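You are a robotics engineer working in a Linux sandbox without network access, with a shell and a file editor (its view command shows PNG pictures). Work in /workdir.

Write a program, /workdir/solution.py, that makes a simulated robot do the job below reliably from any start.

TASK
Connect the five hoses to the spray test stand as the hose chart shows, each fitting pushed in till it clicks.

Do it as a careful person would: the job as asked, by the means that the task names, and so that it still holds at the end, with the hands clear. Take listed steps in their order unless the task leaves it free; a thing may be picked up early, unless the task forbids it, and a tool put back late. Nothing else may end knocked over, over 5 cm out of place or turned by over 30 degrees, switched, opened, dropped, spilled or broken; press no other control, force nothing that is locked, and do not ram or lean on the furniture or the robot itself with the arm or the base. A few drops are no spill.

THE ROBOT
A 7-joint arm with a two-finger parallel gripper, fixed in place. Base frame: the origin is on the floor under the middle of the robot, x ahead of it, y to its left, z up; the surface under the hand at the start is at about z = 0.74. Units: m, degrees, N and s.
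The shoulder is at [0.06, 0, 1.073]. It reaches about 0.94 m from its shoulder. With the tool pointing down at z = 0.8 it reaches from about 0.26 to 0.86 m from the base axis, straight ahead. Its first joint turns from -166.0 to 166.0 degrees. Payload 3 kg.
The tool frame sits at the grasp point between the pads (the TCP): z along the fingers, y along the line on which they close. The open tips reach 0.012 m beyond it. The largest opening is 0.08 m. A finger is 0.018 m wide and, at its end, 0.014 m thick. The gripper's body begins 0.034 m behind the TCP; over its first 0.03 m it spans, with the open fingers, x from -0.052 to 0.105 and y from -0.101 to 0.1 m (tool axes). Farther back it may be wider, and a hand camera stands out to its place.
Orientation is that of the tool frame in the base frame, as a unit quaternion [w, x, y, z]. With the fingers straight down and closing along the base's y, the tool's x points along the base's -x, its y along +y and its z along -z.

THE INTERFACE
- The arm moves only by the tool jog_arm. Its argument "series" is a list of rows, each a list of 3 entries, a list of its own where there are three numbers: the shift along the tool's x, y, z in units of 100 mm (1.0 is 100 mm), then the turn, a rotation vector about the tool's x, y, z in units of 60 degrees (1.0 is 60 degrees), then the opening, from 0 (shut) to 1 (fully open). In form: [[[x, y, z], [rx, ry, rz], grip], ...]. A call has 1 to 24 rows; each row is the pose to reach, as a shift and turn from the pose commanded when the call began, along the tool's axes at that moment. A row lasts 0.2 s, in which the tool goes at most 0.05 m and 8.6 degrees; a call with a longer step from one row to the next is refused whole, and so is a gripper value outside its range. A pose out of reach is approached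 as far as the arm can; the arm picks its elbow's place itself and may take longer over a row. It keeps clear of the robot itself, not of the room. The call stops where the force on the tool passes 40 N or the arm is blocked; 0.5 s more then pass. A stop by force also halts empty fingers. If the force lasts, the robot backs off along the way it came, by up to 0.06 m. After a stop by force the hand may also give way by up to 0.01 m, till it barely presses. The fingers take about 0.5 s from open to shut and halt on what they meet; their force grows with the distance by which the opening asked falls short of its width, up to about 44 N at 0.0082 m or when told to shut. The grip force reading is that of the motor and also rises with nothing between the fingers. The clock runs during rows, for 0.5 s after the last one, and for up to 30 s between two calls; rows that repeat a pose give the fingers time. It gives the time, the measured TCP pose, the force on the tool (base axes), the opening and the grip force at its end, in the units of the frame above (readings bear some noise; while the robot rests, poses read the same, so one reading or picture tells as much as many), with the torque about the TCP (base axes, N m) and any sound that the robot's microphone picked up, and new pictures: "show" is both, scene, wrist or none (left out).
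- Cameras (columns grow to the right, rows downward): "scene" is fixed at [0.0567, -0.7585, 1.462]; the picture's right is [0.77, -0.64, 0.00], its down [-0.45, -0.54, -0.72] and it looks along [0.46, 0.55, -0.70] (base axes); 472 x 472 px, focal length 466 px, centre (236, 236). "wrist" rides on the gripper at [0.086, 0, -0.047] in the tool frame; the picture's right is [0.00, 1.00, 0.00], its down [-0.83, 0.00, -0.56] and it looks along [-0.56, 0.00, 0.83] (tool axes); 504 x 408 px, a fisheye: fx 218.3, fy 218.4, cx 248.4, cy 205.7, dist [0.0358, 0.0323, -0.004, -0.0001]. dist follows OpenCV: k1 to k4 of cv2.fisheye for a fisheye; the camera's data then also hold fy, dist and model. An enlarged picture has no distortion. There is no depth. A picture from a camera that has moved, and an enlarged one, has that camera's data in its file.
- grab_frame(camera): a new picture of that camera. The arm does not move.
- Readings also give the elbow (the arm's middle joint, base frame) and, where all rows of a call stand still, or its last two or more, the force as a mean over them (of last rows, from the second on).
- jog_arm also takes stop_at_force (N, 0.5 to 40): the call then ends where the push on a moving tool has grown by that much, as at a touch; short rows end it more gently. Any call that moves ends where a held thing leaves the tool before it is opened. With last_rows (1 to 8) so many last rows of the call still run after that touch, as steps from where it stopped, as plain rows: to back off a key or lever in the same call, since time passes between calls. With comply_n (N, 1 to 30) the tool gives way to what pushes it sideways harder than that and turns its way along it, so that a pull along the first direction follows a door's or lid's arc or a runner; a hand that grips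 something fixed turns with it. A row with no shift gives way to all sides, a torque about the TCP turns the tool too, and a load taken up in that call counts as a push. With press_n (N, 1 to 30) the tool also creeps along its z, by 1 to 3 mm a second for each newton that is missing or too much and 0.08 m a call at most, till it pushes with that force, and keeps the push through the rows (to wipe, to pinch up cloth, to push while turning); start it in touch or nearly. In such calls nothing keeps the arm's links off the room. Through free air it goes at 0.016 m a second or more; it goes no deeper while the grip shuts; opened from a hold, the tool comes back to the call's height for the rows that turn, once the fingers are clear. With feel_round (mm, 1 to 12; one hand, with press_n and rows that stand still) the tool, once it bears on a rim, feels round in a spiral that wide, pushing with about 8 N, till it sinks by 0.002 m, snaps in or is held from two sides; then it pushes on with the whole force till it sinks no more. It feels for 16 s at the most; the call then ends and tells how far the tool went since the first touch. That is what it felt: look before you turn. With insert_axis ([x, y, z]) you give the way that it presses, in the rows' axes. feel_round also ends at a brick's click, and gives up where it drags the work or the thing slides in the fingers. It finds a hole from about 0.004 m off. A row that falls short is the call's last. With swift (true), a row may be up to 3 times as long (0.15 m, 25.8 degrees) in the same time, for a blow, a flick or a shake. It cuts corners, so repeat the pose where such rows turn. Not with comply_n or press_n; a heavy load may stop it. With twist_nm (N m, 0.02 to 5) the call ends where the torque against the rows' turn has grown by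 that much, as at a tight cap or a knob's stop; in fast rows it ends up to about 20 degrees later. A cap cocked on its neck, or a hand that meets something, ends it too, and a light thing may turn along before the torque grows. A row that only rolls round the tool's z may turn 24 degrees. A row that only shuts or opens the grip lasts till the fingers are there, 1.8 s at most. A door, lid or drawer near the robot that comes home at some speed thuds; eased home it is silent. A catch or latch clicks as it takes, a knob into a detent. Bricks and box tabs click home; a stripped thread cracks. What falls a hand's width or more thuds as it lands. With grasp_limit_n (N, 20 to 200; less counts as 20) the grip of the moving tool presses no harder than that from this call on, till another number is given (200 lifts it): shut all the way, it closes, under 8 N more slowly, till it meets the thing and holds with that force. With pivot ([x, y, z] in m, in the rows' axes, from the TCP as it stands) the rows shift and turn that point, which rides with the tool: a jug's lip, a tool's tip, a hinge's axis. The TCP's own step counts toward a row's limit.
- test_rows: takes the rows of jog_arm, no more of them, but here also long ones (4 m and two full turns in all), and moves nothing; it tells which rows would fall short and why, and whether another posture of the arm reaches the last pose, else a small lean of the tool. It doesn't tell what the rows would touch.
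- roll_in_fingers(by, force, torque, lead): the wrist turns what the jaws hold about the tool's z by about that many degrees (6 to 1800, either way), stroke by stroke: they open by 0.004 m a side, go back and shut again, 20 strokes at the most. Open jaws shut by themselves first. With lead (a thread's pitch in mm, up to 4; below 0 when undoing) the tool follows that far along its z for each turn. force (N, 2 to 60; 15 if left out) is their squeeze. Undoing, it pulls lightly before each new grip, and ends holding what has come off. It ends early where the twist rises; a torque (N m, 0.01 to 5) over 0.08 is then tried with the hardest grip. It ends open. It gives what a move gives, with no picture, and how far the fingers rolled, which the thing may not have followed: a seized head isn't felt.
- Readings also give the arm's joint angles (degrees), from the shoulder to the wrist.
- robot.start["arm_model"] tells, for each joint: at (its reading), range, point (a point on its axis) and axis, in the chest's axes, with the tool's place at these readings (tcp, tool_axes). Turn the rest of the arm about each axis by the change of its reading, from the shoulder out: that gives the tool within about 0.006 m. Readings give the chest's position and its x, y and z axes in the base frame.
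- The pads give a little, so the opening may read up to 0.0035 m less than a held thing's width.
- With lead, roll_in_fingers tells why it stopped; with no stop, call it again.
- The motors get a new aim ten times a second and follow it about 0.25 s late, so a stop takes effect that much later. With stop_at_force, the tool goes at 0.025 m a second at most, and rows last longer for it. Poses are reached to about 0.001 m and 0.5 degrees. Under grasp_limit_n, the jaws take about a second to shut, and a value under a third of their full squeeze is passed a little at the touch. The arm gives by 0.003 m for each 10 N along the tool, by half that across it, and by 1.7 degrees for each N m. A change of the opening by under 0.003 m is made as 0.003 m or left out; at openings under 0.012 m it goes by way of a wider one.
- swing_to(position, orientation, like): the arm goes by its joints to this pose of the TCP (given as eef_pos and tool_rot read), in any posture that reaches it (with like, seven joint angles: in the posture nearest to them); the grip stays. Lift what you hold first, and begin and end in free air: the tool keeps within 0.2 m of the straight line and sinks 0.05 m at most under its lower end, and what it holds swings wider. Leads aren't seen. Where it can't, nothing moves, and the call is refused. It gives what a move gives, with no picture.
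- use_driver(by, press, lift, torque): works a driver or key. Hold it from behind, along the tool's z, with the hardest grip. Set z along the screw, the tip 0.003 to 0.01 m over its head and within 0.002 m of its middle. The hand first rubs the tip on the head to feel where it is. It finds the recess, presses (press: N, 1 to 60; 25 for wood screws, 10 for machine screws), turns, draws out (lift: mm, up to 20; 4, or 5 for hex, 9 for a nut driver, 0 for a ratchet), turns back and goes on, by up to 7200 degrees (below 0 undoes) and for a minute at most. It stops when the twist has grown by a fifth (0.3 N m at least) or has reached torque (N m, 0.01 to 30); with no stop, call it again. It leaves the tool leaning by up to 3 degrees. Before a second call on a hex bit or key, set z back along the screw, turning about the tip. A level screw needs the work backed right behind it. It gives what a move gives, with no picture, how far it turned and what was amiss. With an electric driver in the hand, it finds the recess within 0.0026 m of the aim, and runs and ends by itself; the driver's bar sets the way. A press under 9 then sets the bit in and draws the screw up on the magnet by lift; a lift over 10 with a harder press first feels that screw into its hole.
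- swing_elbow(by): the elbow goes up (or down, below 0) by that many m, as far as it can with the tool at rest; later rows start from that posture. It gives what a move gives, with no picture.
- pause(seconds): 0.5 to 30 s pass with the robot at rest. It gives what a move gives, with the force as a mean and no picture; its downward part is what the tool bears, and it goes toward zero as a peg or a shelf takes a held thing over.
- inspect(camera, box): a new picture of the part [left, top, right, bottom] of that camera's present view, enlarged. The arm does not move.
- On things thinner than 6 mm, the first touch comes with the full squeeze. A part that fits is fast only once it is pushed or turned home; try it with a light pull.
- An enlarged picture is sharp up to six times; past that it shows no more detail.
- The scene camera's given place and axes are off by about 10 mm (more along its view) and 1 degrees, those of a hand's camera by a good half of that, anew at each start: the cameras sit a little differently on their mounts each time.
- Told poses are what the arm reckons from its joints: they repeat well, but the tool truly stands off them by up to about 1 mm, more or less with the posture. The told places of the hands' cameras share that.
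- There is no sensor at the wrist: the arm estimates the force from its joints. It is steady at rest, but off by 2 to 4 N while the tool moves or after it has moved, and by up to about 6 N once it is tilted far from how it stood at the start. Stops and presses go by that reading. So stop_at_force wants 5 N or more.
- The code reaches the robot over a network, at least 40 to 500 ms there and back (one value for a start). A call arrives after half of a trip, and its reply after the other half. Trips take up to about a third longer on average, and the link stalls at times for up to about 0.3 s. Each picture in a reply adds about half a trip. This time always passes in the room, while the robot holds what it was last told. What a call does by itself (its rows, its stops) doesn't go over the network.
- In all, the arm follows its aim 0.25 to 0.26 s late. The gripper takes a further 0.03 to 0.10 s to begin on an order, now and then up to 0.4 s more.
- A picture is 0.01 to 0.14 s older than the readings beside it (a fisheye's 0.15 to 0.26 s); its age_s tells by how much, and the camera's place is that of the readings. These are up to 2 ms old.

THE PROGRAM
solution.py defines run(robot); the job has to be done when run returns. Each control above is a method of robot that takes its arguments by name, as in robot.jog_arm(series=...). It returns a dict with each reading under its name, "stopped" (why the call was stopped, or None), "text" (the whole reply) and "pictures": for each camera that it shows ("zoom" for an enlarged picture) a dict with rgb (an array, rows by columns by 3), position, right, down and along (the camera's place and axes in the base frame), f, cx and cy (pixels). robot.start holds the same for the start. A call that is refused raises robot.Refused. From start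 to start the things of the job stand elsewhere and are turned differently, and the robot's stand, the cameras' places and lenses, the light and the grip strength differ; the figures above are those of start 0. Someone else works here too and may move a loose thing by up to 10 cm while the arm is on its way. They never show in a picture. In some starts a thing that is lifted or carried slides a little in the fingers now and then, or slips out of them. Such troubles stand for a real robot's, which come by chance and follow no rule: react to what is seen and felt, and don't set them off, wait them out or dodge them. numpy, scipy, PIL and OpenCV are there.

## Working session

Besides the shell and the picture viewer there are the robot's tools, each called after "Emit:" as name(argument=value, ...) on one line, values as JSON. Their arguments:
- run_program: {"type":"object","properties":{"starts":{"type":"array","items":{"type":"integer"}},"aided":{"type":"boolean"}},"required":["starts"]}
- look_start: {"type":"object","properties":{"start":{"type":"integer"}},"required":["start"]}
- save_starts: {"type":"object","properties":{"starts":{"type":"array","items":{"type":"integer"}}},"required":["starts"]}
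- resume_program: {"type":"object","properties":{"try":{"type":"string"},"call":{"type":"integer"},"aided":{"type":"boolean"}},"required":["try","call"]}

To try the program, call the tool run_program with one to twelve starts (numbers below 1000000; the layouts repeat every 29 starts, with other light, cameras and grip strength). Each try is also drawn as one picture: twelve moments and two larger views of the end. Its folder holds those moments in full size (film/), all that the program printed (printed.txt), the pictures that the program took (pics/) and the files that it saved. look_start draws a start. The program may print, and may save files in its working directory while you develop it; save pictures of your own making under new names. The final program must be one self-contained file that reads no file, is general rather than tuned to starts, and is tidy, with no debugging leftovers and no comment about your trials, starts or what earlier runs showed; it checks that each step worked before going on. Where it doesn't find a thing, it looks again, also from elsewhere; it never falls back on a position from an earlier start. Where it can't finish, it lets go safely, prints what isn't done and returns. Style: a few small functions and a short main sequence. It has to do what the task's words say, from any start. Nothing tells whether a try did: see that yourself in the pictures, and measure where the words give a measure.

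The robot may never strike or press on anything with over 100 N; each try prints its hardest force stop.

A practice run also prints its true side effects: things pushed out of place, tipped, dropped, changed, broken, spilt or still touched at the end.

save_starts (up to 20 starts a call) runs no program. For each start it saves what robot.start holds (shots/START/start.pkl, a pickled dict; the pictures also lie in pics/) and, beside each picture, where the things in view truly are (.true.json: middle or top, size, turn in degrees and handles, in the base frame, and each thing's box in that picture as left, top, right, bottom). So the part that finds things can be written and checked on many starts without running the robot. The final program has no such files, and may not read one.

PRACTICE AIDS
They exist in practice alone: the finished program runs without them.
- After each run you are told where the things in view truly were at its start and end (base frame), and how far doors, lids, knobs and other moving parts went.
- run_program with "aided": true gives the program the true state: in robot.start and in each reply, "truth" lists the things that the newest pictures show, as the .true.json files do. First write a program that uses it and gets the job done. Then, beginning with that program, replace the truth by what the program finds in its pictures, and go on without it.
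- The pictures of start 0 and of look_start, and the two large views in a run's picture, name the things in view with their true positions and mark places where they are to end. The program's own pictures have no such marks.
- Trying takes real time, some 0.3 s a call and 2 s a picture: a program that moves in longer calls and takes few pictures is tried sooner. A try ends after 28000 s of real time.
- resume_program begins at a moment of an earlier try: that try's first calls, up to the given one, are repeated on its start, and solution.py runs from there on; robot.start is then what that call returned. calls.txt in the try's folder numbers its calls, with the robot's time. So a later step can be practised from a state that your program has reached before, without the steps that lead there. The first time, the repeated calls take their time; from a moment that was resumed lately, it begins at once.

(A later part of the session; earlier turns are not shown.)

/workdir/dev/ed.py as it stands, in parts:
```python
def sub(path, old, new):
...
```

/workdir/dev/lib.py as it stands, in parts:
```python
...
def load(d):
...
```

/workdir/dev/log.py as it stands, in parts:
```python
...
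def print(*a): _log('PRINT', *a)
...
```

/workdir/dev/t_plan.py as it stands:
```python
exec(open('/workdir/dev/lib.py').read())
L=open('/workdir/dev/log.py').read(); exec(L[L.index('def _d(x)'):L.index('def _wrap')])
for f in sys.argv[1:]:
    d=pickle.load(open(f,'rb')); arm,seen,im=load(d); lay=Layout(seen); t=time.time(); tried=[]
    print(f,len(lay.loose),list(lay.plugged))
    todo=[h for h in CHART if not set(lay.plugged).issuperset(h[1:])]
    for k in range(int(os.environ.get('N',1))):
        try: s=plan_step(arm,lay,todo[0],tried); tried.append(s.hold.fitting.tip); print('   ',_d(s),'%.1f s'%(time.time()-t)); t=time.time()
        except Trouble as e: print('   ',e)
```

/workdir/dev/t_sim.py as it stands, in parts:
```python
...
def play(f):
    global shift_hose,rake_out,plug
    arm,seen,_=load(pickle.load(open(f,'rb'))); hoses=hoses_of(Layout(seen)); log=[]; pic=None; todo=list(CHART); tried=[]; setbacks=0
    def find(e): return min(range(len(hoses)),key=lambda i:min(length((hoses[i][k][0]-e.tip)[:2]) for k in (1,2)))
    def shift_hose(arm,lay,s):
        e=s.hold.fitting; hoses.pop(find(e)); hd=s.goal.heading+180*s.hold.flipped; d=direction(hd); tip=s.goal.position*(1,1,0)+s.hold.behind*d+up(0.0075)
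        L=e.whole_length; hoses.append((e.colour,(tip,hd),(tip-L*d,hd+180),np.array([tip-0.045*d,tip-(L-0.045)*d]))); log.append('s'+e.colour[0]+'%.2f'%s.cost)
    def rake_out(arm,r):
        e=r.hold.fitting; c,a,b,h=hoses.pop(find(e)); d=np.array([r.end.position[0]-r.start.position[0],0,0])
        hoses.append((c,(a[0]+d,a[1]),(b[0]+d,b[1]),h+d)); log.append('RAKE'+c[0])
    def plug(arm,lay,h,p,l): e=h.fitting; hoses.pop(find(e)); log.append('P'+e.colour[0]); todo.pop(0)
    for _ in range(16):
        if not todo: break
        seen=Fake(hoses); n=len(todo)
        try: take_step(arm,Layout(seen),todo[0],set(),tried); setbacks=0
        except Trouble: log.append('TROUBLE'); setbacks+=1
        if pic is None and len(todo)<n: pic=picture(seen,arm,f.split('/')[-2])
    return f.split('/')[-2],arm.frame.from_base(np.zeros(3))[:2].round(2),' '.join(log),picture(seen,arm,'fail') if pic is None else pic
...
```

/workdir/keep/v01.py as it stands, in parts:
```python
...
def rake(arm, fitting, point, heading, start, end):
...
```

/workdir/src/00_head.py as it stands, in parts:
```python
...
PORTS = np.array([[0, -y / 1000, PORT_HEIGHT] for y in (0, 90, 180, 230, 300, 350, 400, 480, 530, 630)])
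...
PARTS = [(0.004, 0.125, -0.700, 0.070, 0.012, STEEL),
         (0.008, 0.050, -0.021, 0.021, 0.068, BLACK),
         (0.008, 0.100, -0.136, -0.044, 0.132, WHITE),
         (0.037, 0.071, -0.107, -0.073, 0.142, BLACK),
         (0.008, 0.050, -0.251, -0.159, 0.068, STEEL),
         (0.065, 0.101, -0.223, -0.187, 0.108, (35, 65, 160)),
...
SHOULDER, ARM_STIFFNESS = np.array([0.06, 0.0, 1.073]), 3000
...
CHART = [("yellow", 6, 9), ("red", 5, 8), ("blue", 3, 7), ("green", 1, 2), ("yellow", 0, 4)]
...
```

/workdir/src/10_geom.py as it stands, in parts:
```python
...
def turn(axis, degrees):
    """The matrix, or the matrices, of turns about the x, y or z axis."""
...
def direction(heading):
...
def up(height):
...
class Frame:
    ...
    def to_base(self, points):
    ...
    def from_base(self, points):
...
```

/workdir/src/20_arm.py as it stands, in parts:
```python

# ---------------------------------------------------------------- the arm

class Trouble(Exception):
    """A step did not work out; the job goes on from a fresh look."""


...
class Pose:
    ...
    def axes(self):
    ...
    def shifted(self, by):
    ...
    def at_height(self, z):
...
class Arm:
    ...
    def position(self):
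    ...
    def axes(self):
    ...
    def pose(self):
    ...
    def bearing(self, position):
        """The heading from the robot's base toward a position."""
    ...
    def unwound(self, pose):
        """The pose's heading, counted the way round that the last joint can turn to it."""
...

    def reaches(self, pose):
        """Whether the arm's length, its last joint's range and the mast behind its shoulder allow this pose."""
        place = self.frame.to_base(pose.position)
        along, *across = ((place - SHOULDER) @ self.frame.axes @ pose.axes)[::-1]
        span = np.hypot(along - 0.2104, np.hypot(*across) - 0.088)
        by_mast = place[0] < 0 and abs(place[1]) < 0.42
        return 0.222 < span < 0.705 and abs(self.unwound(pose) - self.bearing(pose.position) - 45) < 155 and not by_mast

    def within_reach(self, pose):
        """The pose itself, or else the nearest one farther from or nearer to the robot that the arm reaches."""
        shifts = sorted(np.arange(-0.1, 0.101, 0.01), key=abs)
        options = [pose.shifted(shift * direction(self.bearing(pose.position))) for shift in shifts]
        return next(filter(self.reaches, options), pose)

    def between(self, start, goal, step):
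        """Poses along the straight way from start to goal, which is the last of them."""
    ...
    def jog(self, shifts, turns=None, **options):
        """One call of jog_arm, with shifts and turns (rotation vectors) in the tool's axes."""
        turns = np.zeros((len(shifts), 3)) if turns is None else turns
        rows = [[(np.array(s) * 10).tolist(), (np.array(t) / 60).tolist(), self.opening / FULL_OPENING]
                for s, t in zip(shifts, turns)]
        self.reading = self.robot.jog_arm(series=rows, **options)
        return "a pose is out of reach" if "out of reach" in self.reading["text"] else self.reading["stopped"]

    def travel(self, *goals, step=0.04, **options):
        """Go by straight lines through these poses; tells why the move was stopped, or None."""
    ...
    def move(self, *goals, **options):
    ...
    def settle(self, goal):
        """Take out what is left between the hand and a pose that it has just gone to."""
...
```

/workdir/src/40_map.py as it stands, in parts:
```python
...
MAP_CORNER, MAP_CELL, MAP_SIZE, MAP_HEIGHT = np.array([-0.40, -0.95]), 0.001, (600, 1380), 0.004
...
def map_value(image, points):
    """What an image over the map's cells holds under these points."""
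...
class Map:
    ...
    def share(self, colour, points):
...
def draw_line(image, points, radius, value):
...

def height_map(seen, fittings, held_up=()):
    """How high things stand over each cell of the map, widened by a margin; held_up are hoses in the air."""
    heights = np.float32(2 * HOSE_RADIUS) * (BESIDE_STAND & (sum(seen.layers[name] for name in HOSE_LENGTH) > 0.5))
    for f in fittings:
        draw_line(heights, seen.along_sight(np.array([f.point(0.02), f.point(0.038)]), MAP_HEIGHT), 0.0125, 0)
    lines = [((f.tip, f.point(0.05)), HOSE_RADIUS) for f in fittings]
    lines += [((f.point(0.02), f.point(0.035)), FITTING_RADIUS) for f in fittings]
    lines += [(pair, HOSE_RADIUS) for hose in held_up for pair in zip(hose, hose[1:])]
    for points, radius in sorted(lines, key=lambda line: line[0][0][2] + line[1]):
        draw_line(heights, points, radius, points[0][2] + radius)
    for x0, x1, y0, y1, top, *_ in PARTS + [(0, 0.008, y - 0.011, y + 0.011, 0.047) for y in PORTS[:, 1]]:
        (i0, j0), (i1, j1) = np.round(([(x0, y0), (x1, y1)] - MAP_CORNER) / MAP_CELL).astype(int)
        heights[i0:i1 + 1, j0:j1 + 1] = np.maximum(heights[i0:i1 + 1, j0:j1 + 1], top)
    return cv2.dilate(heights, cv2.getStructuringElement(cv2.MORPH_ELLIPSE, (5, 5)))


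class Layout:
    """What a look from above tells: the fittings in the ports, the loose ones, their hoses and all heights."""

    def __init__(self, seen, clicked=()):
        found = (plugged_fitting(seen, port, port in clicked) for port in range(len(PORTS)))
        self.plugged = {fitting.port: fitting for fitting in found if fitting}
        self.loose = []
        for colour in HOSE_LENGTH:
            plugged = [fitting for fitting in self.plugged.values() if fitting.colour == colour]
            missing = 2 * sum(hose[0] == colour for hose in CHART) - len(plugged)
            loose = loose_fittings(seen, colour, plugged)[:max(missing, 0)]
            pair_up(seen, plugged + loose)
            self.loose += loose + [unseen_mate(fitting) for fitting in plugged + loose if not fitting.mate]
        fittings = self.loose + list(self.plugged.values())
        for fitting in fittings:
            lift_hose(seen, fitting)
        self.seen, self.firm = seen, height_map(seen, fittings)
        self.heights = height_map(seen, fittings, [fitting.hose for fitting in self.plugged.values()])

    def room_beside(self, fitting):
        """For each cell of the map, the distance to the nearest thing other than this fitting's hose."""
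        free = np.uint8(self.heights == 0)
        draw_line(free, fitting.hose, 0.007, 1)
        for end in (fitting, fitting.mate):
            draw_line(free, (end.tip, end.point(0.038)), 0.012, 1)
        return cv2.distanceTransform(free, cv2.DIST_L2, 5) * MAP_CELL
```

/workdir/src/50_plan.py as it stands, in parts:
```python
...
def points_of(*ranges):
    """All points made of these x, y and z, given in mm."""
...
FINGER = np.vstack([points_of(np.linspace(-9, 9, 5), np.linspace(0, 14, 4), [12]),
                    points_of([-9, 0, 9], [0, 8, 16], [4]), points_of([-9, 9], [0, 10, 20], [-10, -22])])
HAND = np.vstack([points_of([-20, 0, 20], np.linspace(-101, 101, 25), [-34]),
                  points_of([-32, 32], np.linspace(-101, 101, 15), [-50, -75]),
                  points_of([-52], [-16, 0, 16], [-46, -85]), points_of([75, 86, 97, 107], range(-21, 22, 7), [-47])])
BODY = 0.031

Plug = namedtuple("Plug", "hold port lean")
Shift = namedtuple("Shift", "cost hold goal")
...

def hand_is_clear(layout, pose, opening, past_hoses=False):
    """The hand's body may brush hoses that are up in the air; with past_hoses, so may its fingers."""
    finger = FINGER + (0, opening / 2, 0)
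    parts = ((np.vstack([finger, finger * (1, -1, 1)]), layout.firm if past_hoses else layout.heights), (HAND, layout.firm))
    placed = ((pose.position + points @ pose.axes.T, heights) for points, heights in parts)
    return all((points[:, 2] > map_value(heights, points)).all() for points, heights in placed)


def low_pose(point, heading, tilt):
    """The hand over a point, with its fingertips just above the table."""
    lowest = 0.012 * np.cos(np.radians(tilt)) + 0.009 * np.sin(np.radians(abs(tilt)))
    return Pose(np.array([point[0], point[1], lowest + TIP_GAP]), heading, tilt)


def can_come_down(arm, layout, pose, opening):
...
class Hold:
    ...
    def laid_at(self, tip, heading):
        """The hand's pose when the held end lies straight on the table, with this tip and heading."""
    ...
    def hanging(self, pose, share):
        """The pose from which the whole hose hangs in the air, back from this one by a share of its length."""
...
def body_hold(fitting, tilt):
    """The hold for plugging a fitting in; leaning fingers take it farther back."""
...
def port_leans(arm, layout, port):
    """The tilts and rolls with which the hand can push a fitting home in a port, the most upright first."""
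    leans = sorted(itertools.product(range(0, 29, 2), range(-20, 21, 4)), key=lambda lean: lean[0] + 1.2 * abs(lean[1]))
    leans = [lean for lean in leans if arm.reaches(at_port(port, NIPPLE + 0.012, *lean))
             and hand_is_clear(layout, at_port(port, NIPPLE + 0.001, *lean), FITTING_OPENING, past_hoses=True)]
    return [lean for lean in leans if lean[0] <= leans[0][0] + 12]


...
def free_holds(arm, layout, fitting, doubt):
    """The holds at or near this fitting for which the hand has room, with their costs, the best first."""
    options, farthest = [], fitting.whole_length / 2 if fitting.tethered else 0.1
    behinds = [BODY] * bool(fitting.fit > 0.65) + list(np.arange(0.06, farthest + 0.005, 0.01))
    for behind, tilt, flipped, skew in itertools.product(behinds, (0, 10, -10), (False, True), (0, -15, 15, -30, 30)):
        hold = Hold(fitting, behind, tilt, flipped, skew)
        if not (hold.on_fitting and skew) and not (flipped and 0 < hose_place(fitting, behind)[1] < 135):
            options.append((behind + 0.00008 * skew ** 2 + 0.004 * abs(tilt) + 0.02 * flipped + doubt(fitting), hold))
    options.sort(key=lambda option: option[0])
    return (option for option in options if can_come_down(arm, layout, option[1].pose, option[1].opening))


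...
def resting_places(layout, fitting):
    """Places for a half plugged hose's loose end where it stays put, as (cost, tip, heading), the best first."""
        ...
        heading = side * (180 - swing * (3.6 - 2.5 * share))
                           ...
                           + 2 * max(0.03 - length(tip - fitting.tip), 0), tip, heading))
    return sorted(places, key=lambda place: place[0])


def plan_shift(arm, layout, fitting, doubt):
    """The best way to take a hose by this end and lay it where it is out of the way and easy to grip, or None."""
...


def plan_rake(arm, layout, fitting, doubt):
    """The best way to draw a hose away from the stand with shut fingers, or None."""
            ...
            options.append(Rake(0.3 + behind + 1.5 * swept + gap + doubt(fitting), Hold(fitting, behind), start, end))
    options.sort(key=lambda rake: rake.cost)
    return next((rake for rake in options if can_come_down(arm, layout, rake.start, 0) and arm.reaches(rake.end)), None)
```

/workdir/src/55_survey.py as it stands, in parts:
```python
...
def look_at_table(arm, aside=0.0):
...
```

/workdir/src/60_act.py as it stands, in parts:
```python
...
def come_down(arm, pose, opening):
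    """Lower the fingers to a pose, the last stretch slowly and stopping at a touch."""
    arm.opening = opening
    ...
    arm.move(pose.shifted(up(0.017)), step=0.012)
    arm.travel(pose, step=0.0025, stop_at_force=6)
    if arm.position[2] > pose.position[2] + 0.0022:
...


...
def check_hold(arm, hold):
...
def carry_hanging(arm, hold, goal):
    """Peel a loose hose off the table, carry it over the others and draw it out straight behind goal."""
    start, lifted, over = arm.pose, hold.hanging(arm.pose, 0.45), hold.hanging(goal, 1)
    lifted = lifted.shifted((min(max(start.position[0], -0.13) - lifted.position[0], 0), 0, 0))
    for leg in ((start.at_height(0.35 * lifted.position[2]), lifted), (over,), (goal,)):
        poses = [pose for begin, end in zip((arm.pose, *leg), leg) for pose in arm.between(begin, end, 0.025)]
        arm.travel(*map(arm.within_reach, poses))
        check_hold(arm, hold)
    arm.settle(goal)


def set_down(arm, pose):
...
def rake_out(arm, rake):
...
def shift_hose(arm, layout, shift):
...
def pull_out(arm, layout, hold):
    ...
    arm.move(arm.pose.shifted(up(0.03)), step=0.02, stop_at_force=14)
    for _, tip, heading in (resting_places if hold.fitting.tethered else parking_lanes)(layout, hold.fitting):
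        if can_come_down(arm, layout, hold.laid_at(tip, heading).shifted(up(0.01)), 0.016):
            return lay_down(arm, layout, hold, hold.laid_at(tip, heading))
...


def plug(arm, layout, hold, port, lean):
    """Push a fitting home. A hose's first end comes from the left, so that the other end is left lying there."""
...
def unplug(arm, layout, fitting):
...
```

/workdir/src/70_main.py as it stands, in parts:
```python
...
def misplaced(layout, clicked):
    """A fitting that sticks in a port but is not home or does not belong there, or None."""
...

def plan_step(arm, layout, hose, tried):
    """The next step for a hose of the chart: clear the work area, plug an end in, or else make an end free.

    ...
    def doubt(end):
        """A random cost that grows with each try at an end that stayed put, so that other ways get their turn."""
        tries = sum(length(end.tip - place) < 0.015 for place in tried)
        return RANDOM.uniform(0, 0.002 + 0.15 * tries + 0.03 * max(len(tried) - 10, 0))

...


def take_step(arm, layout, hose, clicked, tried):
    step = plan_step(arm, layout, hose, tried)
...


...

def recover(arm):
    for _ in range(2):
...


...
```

```bash
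cd /workdir; cat > tmp/leans.py <<'E'
exec(open('/workdir/dev/lib.py').read())
for f in ('runs/029_start127/map042.pkl','runs/029_start135/map024.pkl','runs/029_start127/map020.pkl'):
    arm,seen,im=load(pickle.load(open(f,'rb'))); lay=Layout(seen)
    print([ (p,port_leans(arm,lay,p)[:1]) for p in range(10) if p not in lay.plugged])
E
python tmp/leans.py; cat > tmp/p.py <<'E'
exec(open('/workdir/dev/ed.py').read())
sub('src/20_arm.py', between('src/20_arm.py', '    def reaches', '    def within_reach'), '''    def near_mast(self, *poses):
        """Whether a way through these poses may catch the elbow on the mast behind the robot's shoulder."""
        places = self.frame.to_base(np.array([pose.position for pose in poses]))
        return places[:, 0].min() < 0 and np.abs(places[:, 1]).min() < 0.42

    def reaches(self, pose):
        """Whether the wrist's distance from the shoulder, the last joint's angle and the mast allow this pose."""
        along, *across = ((pose.position - self.frame.from_base(SHOULDER)) @ pose.axes)[::-1]
        span = np.hypot(along - 0.2104, np.hypot(*across) - 0.088)
        twist = self.unwound(pose) - self.bearing(pose.position)
        return 0.222 < span < 0.705 and -110 < twist < 200 and not self.near_mast(pose)

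''')
sub('src/20_arm.py', 'return "a pose is out of reach" if', 'return OUT_OF_REACH if')
sub('src/20_arm.py', '''class Trouble(Exception):''', '''OUT_OF_REACH = "a pose is out of reach"


class Trouble(Exception):''')
sub('src/20_arm.py', '''# ---------------------------------------------------------------- the arm

''', '''# ---------------------------------------------------------------- the arm

''')
sub('src/40_map.py', '''def height_map(seen, fittings, held_up=()):''', '''def widened(heights, margin):
    return cv2.dilate(heights, cv2.getStructuringElement(cv2.MORPH_ELLIPSE, (2 * round(margin / MAP_CELL) + 1,) * 2))


def stand_heights():
    heights = np.zeros(MAP_SIZE, np.float32)
    for x0, x1, y0, y1, top, *_ in PARTS + [(0, 0.008, y - 0.011, y + 0.011, 0.047) for y in PORTS[:, 1]]:
        (i0, j0), (i1, j1) = np.round(([(x0, y0), (x1, y1)] - MAP_CORNER) / MAP_CELL).astype(int)
        heights[i0:i1 + 1, j0:j1 + 1] = np.maximum(heights[i0:i1 + 1, j0:j1 + 1], top)
    return heights


WIDE_STAND = widened(stand_heights(), 0.009)


def height_map(seen, fittings, held_up=()):''')
sub('src/40_map.py', between('src/40_map.py', '''        draw_line(heights, points, radius, points[0][2] + radius)''', 'class Layout'), '''        draw_line(heights, points, radius, points[0][2] + radius)
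    return widened(np.maximum(heights, stand_heights()), 0.002)


''')
sub('src/50_plan.py', between('src/50_plan.py', 'HAND = ', 'BODY = '), '''HAND = np.vstack([points_of([-20, 0, 20], np.linspace(-101, 101, 25), [-34]),
                  points_of([-32, 32], np.linspace(-101, 101, 25), [-50, -75]),
                  points_of(range(-24, 25, 8), [-101, 101], [-42, -75]),
                  points_of([-52], [-16, 0, 16], [-46, -85]), points_of([75, 86, 97, 107], range(-21, 22, 7), [-47])])
''')
sub('src/50_plan.py', between('src/50_plan.py', 'def hand_is_clear', 'def low_pose'), '''def hand_is_clear(layout, pose, opening, in_port=False):
    """The hand's body may brush hoses in the air. In a port so may its fingers, and it may come close to the stand."""
    finger = FINGER + (0, opening / 2, 0)
    fingers, hand = (pose.position + part @ pose.axes.T for part in (np.vstack([finger, finger * (1, -1, 1)]), HAND))
    checks = [(hand, layout.firm)]
    checks += [(fingers, layout.firm)] if in_port else [(fingers, layout.heights), (hand, WIDE_STAND)]
    return all((points[:, 2] > map_value(heights, points)).all() for points, heights in checks)


''')
sub('src/50_plan.py', 'past_hoses=True', 'in_port=True')
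sub('src/50_plan.py', between('src/50_plan.py', 'def plan_shift', 'def plan_rake'), '''def can_lay(arm, layout, hold, tip, heading):
    """Whether the held end can be laid down with this tip and heading, and be taken up again later."""
    goal, regrip = hold.laid_at(tip, heading), body_hold(None, 0).laid_at(tip, heading)
    way = [goal] if hold.fitting.tethered else [hold.hanging(goal, 1), goal]
    poses = way + [regrip.shifted(slack * direction(heading)) for slack in (-0.02, 0.02)]
    return (abs(arm.unwound(goal) - arm.unwound(hold.pose)) < 225 and all(map(arm.reaches, poses))
            and not arm.near_mast(*way) and can_come_down(arm, layout, goal.shifted(up(0.01)), 0.016))


def places_for(layout, fitting):
    return (resting_places if fitting.tethered else parking_lanes)(layout, fitting)


def plan_shift(arm, layout, fitting, doubt):
    """The best way to take a hose by this end and lay it where it is out of the way and easy to grip, or None."""
    places = sorted(((cost + doubt(fitting), *place) for cost, *place in places_for(layout, fitting)), key=by_cost)
    holds = itertools.islice(free_holds(arm, layout, fitting, doubt), 12)
    covered = 1 - layout.seen.share(fitting.colour, fitting.hose).min()
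    for (hold_cost, hold), (place_cost, tip, heading) in itertools.product(holds, places):
        if can_lay(arm, layout, hold, tip, heading):
            return Shift(hold_cost + place_cost + 0.2 * covered, hold, hold.laid_at(tip, heading))


''')
sub('src/50_plan.py', 'options.sort(key=lambda option: option[0])', 'options.sort(key=by_cost)')
sub('src/50_plan.py', 'sorted(places, key=lambda place: place[0])', 'sorted(places, key=by_cost)')
sub('src/50_plan.py', 'options.sort(key=lambda rake: rake.cost)', 'options.sort(key=by_cost)')
sub('src/50_plan.py', '''def hand_is_clear''', '''def by_cost(option):
    return option[0]


def hand_is_clear''')
sub('src/60_act.py', between('src/60_act.py', '    """Lower the fingers to a pose', '    arm.travel(pose, step=0.0025'), '''    """Lower the fingers to a pose, slowly and stopping at a touch."""
    arm.opening = opening
    arm.move(pose.shifted(up(0.04)), pose.shifted(up(0.017)), step=0.0075, stop_at_force=10)
''')
sub('src/60_act.py', between('src/60_act.py', '    start, lifted, over', '    arm.settle(goal)'), '''    start, lifted, over = arm.pose, hold.hanging(arm.pose, 0.45), hold.hanging(goal, 1)
    lifted = lifted.shifted((min(max(start.position[0], -0.13) - lifted.position[0], 0), 0, 0))
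    for leg in ((start.at_height(max(0.35 * lifted.position[2], 0.14)), lifted), (over,), (goal,)):
        poses = [pose for begin, end in zip((arm.pose, *leg), leg) for pose in arm.between(begin, end, 0.025)]
        stopped = arm.travel(*map(arm.within_reach, poses))
        if stopped not in (None, OUT_OF_REACH):
            raise Trouble(stopped)
        check_hold(arm, hold)
''')
sub('src/60_act.py', '''(resting_places if hold.fitting.tethered else parking_lanes)(layout, hold.fitting):
        if can_come_down(arm, layout, hold.laid_at(tip, heading).shifted(up(0.01)), 0.016):''', '''places_for(layout, hold.fitting):
        if can_lay(arm, layout, hold, tip, heading):''')
sub('src/70_main.py', 'def plan_step(arm, layout, hose, tried):', 'def plan_step(arm, layout, hose, tried, setbacks):')
sub('src/70_main.py', '''"""A random cost that grows with each try at an end that stayed put, so that other ways get their turn."""''', '''"""A random cost that grows with setbacks and vain tries at this end, so that other ways get their turn."""''')
sub('src/70_main.py', '0.03 * max(len(tried) - 10, 0))', '0.03 * (setbacks + max(len(tried) - 10, 0)))')
sub('src/70_main.py', between('src/70_main.py', 'def take_step', 'def recover'), '''def carry_out(arm, layout, step):
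    if isinstance(step, Plug):
        plug(arm, layout, *step)
    elif isinstance(step, Shift):
        shift_hose(arm, layout, step)
    else:
        rake_out(arm, step)


def connect_hoses(arm, clicked):
    """Look and take one step, over and over, till a look shows every port filled as the chart asks."""
    setbacks, tried = 0, []
    for _ in range(40):
        try:
            layout = Layout(look_at_table(arm, aside=(0, 0.05, -0.05)[setbacks // 2 % 3]), clicked)
            clicked &= set(layout.plugged)
            if wrong := misplaced(layout, clicked):
                clicked.discard(wrong.port)
                unplug(arm, layout, wrong)
                continue
            to_do = [hose for hose in CHART if not clicked.issuperset(hose[1:])]
            if not to_do or len(tried) > 30:
                return
            step = plan_step(arm, layout, to_do[0], tried, setbacks)
            tried.append(step.hold.fitting.tip)
            carry_out(arm, layout, step)
            if isinstance(step, Plug):
                clicked.add(step.port)
                setbacks, tried = 0, []
        except Trouble as trouble:
            print("Setback:", trouble)
            recover(arm)
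            setbacks += 1
            if setbacks > 20:
                return


''')
s = open('dev/t_sim.py').read().replace("take_step(arm,Layout(seen),todo[0],set(),tried); setbacks=0", "lay=Layout(seen); st=plan_step(arm,lay,todo[0],tried,setbacks); tried.append(st.hold.fitting.tip); carry_out(arm,lay,st); tried=[] if isinstance(st,Plug) else tried")
open('dev/t_sim.py', 'w').write(s)
sub('dev/t_plan.py', 'todo[0],tried)', 'todo[0],tried,0)')
E
python tmp/p.py; python tmp/leans.py; python dev/t_plan.py runs/029_start127/map010.pkl runs/029_start133/map004.pkl runs/029_start144/map004.pkl;  time OMP_NUM_THREADS=1 python dev/t_sim.py
```

```text
[(0, [(10, 0)])]
[(0, [(10, 0)]), (1, [(26, 0)]), (2, [(10, 0)]), (4, [(0, 0)])]
[(0, [(10, 0)]), (1, [(26, 0)]), (2, [(10, 0)]), (3, [(10, 0)]), (4, [(0, 0)]), (5, [(0, 0)]), (6, [(0, 0)]), (7, [(0, 0)]), (8, [(0, 0)]), (9, [(0, 0)])]
[(0, [(10, 0)])]
[(0, [(10, 0)]), (1, [(26, 0)]), (2, [(10, 0)]), (4, [(0, 0)])]
[(0, [(10, 0)]), (1, [(26, 0)]), (2, [(10, 0)]), (3, [(10, 0)]), (4, [(0, 0)]), (5, [(0, 0)]), (6, [(0, 0)]), (7, [(0, 0)]), (8, [(0, 0)]), (9, [(0, 0)])]
runs/029_start127/map010.pkl 10 []
    blue(-85,-123,h101,f0.94) s60 t0 k0 P(-58.7,-181.4,14.4|0,10,0) P(-115.0,-181.4,14.4|0,10,0) 0.2 s
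runs/029_start133/map004.pkl 10 []
    red(-146,-370,h125,f0.94) s31 t0 k0 c0.15 -> P(-300.0,-689.0,13.0|-90,0,0) 0.2 s
runs/029_start144/map004.pkl 10 []
    red(-125,-710,h-100,f0.90) s31 t0 k0 c0.14 -> P(-300.0,-669.0,13.0|-90,0,0) 0.2 s
021_start29 [-0.58 -0.08] sb0.09 RAKEr sr0.10 RAKEg sg0.08 Py Pr Pb Pg Py
029_start117 [-0.63 -0.13] sy0.11 sr0.12 sb0.12 RAKEg sg0.06 Py Pr Pb Pg Py
023_start60 [-0.58 -0.08] sg0.05 sb0.07 RAKEr sr0.06 Py Pr Pb Pg Py
023_start61 [-0.58 -0.08] sg0.05 sy0.09 sr0.25 sb0.28 Py Pr Pb Pg Py
023_start62 [-0.58 -0.08] sb0.06 sr0.09 sg0.32 Py Pr Pb Pg Py
022_start34 [-0.58 -0.03] sy0.09 sg0.15 sy0.14 RAKEb sb0.07 RAKEr sr0.06 Py Pr Pb Pg Py
029_start122 [-0.73 -0.13] sb0.09 sy0.17 sg0.27 RAKEr sr0.19 Py Pr Pb Pg Py
023_start65 [-0.58 -0.08] sr0.25 sg0.35 RAKEb sb0.08 Py Pr Pb Pg Py
029_start124 [-0.68 -0.03] sg0.25 sr0.37 sb0.37 RAKEy Py Pr Pb Pg Py
023_start67 [-0.58 -0.13] sr0.05 sy0.09 sb0.27 RAKEg sg0.07 Py Pr Pb Pg Py
022_start39 [-0.58  0.07] sr0.05 sb0.07 sg0.06 sy0.09 Py Pr Pb Pg Py
029_start127 [-0.63 -0.08] sy0.09 sr0.31 RAKEb sb0.09 RAKEg sg0.06 Py Pr Pb Pg Py
023_start70 [-0.58  0.02] sr0.08 sb0.07 RAKEg sg0.07 Py Pr Pb Pg Py
023_start71 [-0.63 -0.08] sy0.09 sr0.19 RAKEb sb0.09 RAKEg sg0.12 Py Pr Pb Pg Py
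026_start101 [-0.58 -0.03] sr0.05 sg0.05 sb0.08 sy0.12 Py Pr Pb Pg Py
029_start131 [-0.63 -0.08] sg0.05 sy0.09 sr0.05 RAKEb sb0.19 Py Pr Pb Pg Py
021_start16 [-0.58  0.02] sg0.05 sy0.09 RAKEr sr0.05 RAKEb sb0.08 RAKEy Py Pr Pb Pg Py
029_start133 [-0.68 -0.08] sg0.08 sr0.15 sb0.26 Py Pr Pb Pg Py
023_start76 [-0.58 -0.08] sr0.05 sb0.07 sy0.11 RAKEg sg0.06 Py Pr Pb Pg Py
029_start135 [-0.73 -0.13] sr0.12 sb0.17 sg0.13 Py Pr Pb Pg Py
029_start136 [-0.63 -0.03] sy0.09 RAKEg sg0.05 sb0.19 RAKEr sr0.11 sy0.26 Py Pr Pb Pg Py
026_start108 [-0.58  0.02] sg0.05 sb0.07 sy0.09 RAKEr sr0.06 RAKEy Py Pr Pb Pg Py
022_start51 [-0.58  0.02] sg0.09 sr0.20 RAKEb sb0.08 Py Pr Pb Pg Py
029_start139 [-0.68 -0.03] sb0.09 sy0.19 sg0.19 RAKEr sr0.11 Py Pr Pb Pg Py
026_start111 [-0.58 -0.03] sb0.06 sr0.06 sy0.09 RAKEg sg0.08 Py Pr Pb Pg Py
029_start141 [-0.68 -0.08] sy0.09 sb0.14 sg0.30 RAKEr sr0.20 Py Pr Pb Pg Py
029_start142 [-0.68 -0.08] sy0.09 sb0.14 RAKEr sr0.11 RAKEg sg0.09 Py Pr Pb Pg Py
026_start114 [-0.58  0.07] sy0.09 sr0.09 sb0.07 RAKEg sg0.06 Py Pr Pb Pg Py
029_start144 [-0.68 -0.08] sg0.05 sr0.14 sb0.24 Py Pr Pb Pg Py
real	2m51.248s
user	5m29.535s
sys	0m1.949s
```

```bash
cd /workdir; cat src/*.py dev/log.py > solution.py; cp -r src keep/src_v06
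```

```text
(no output)
```

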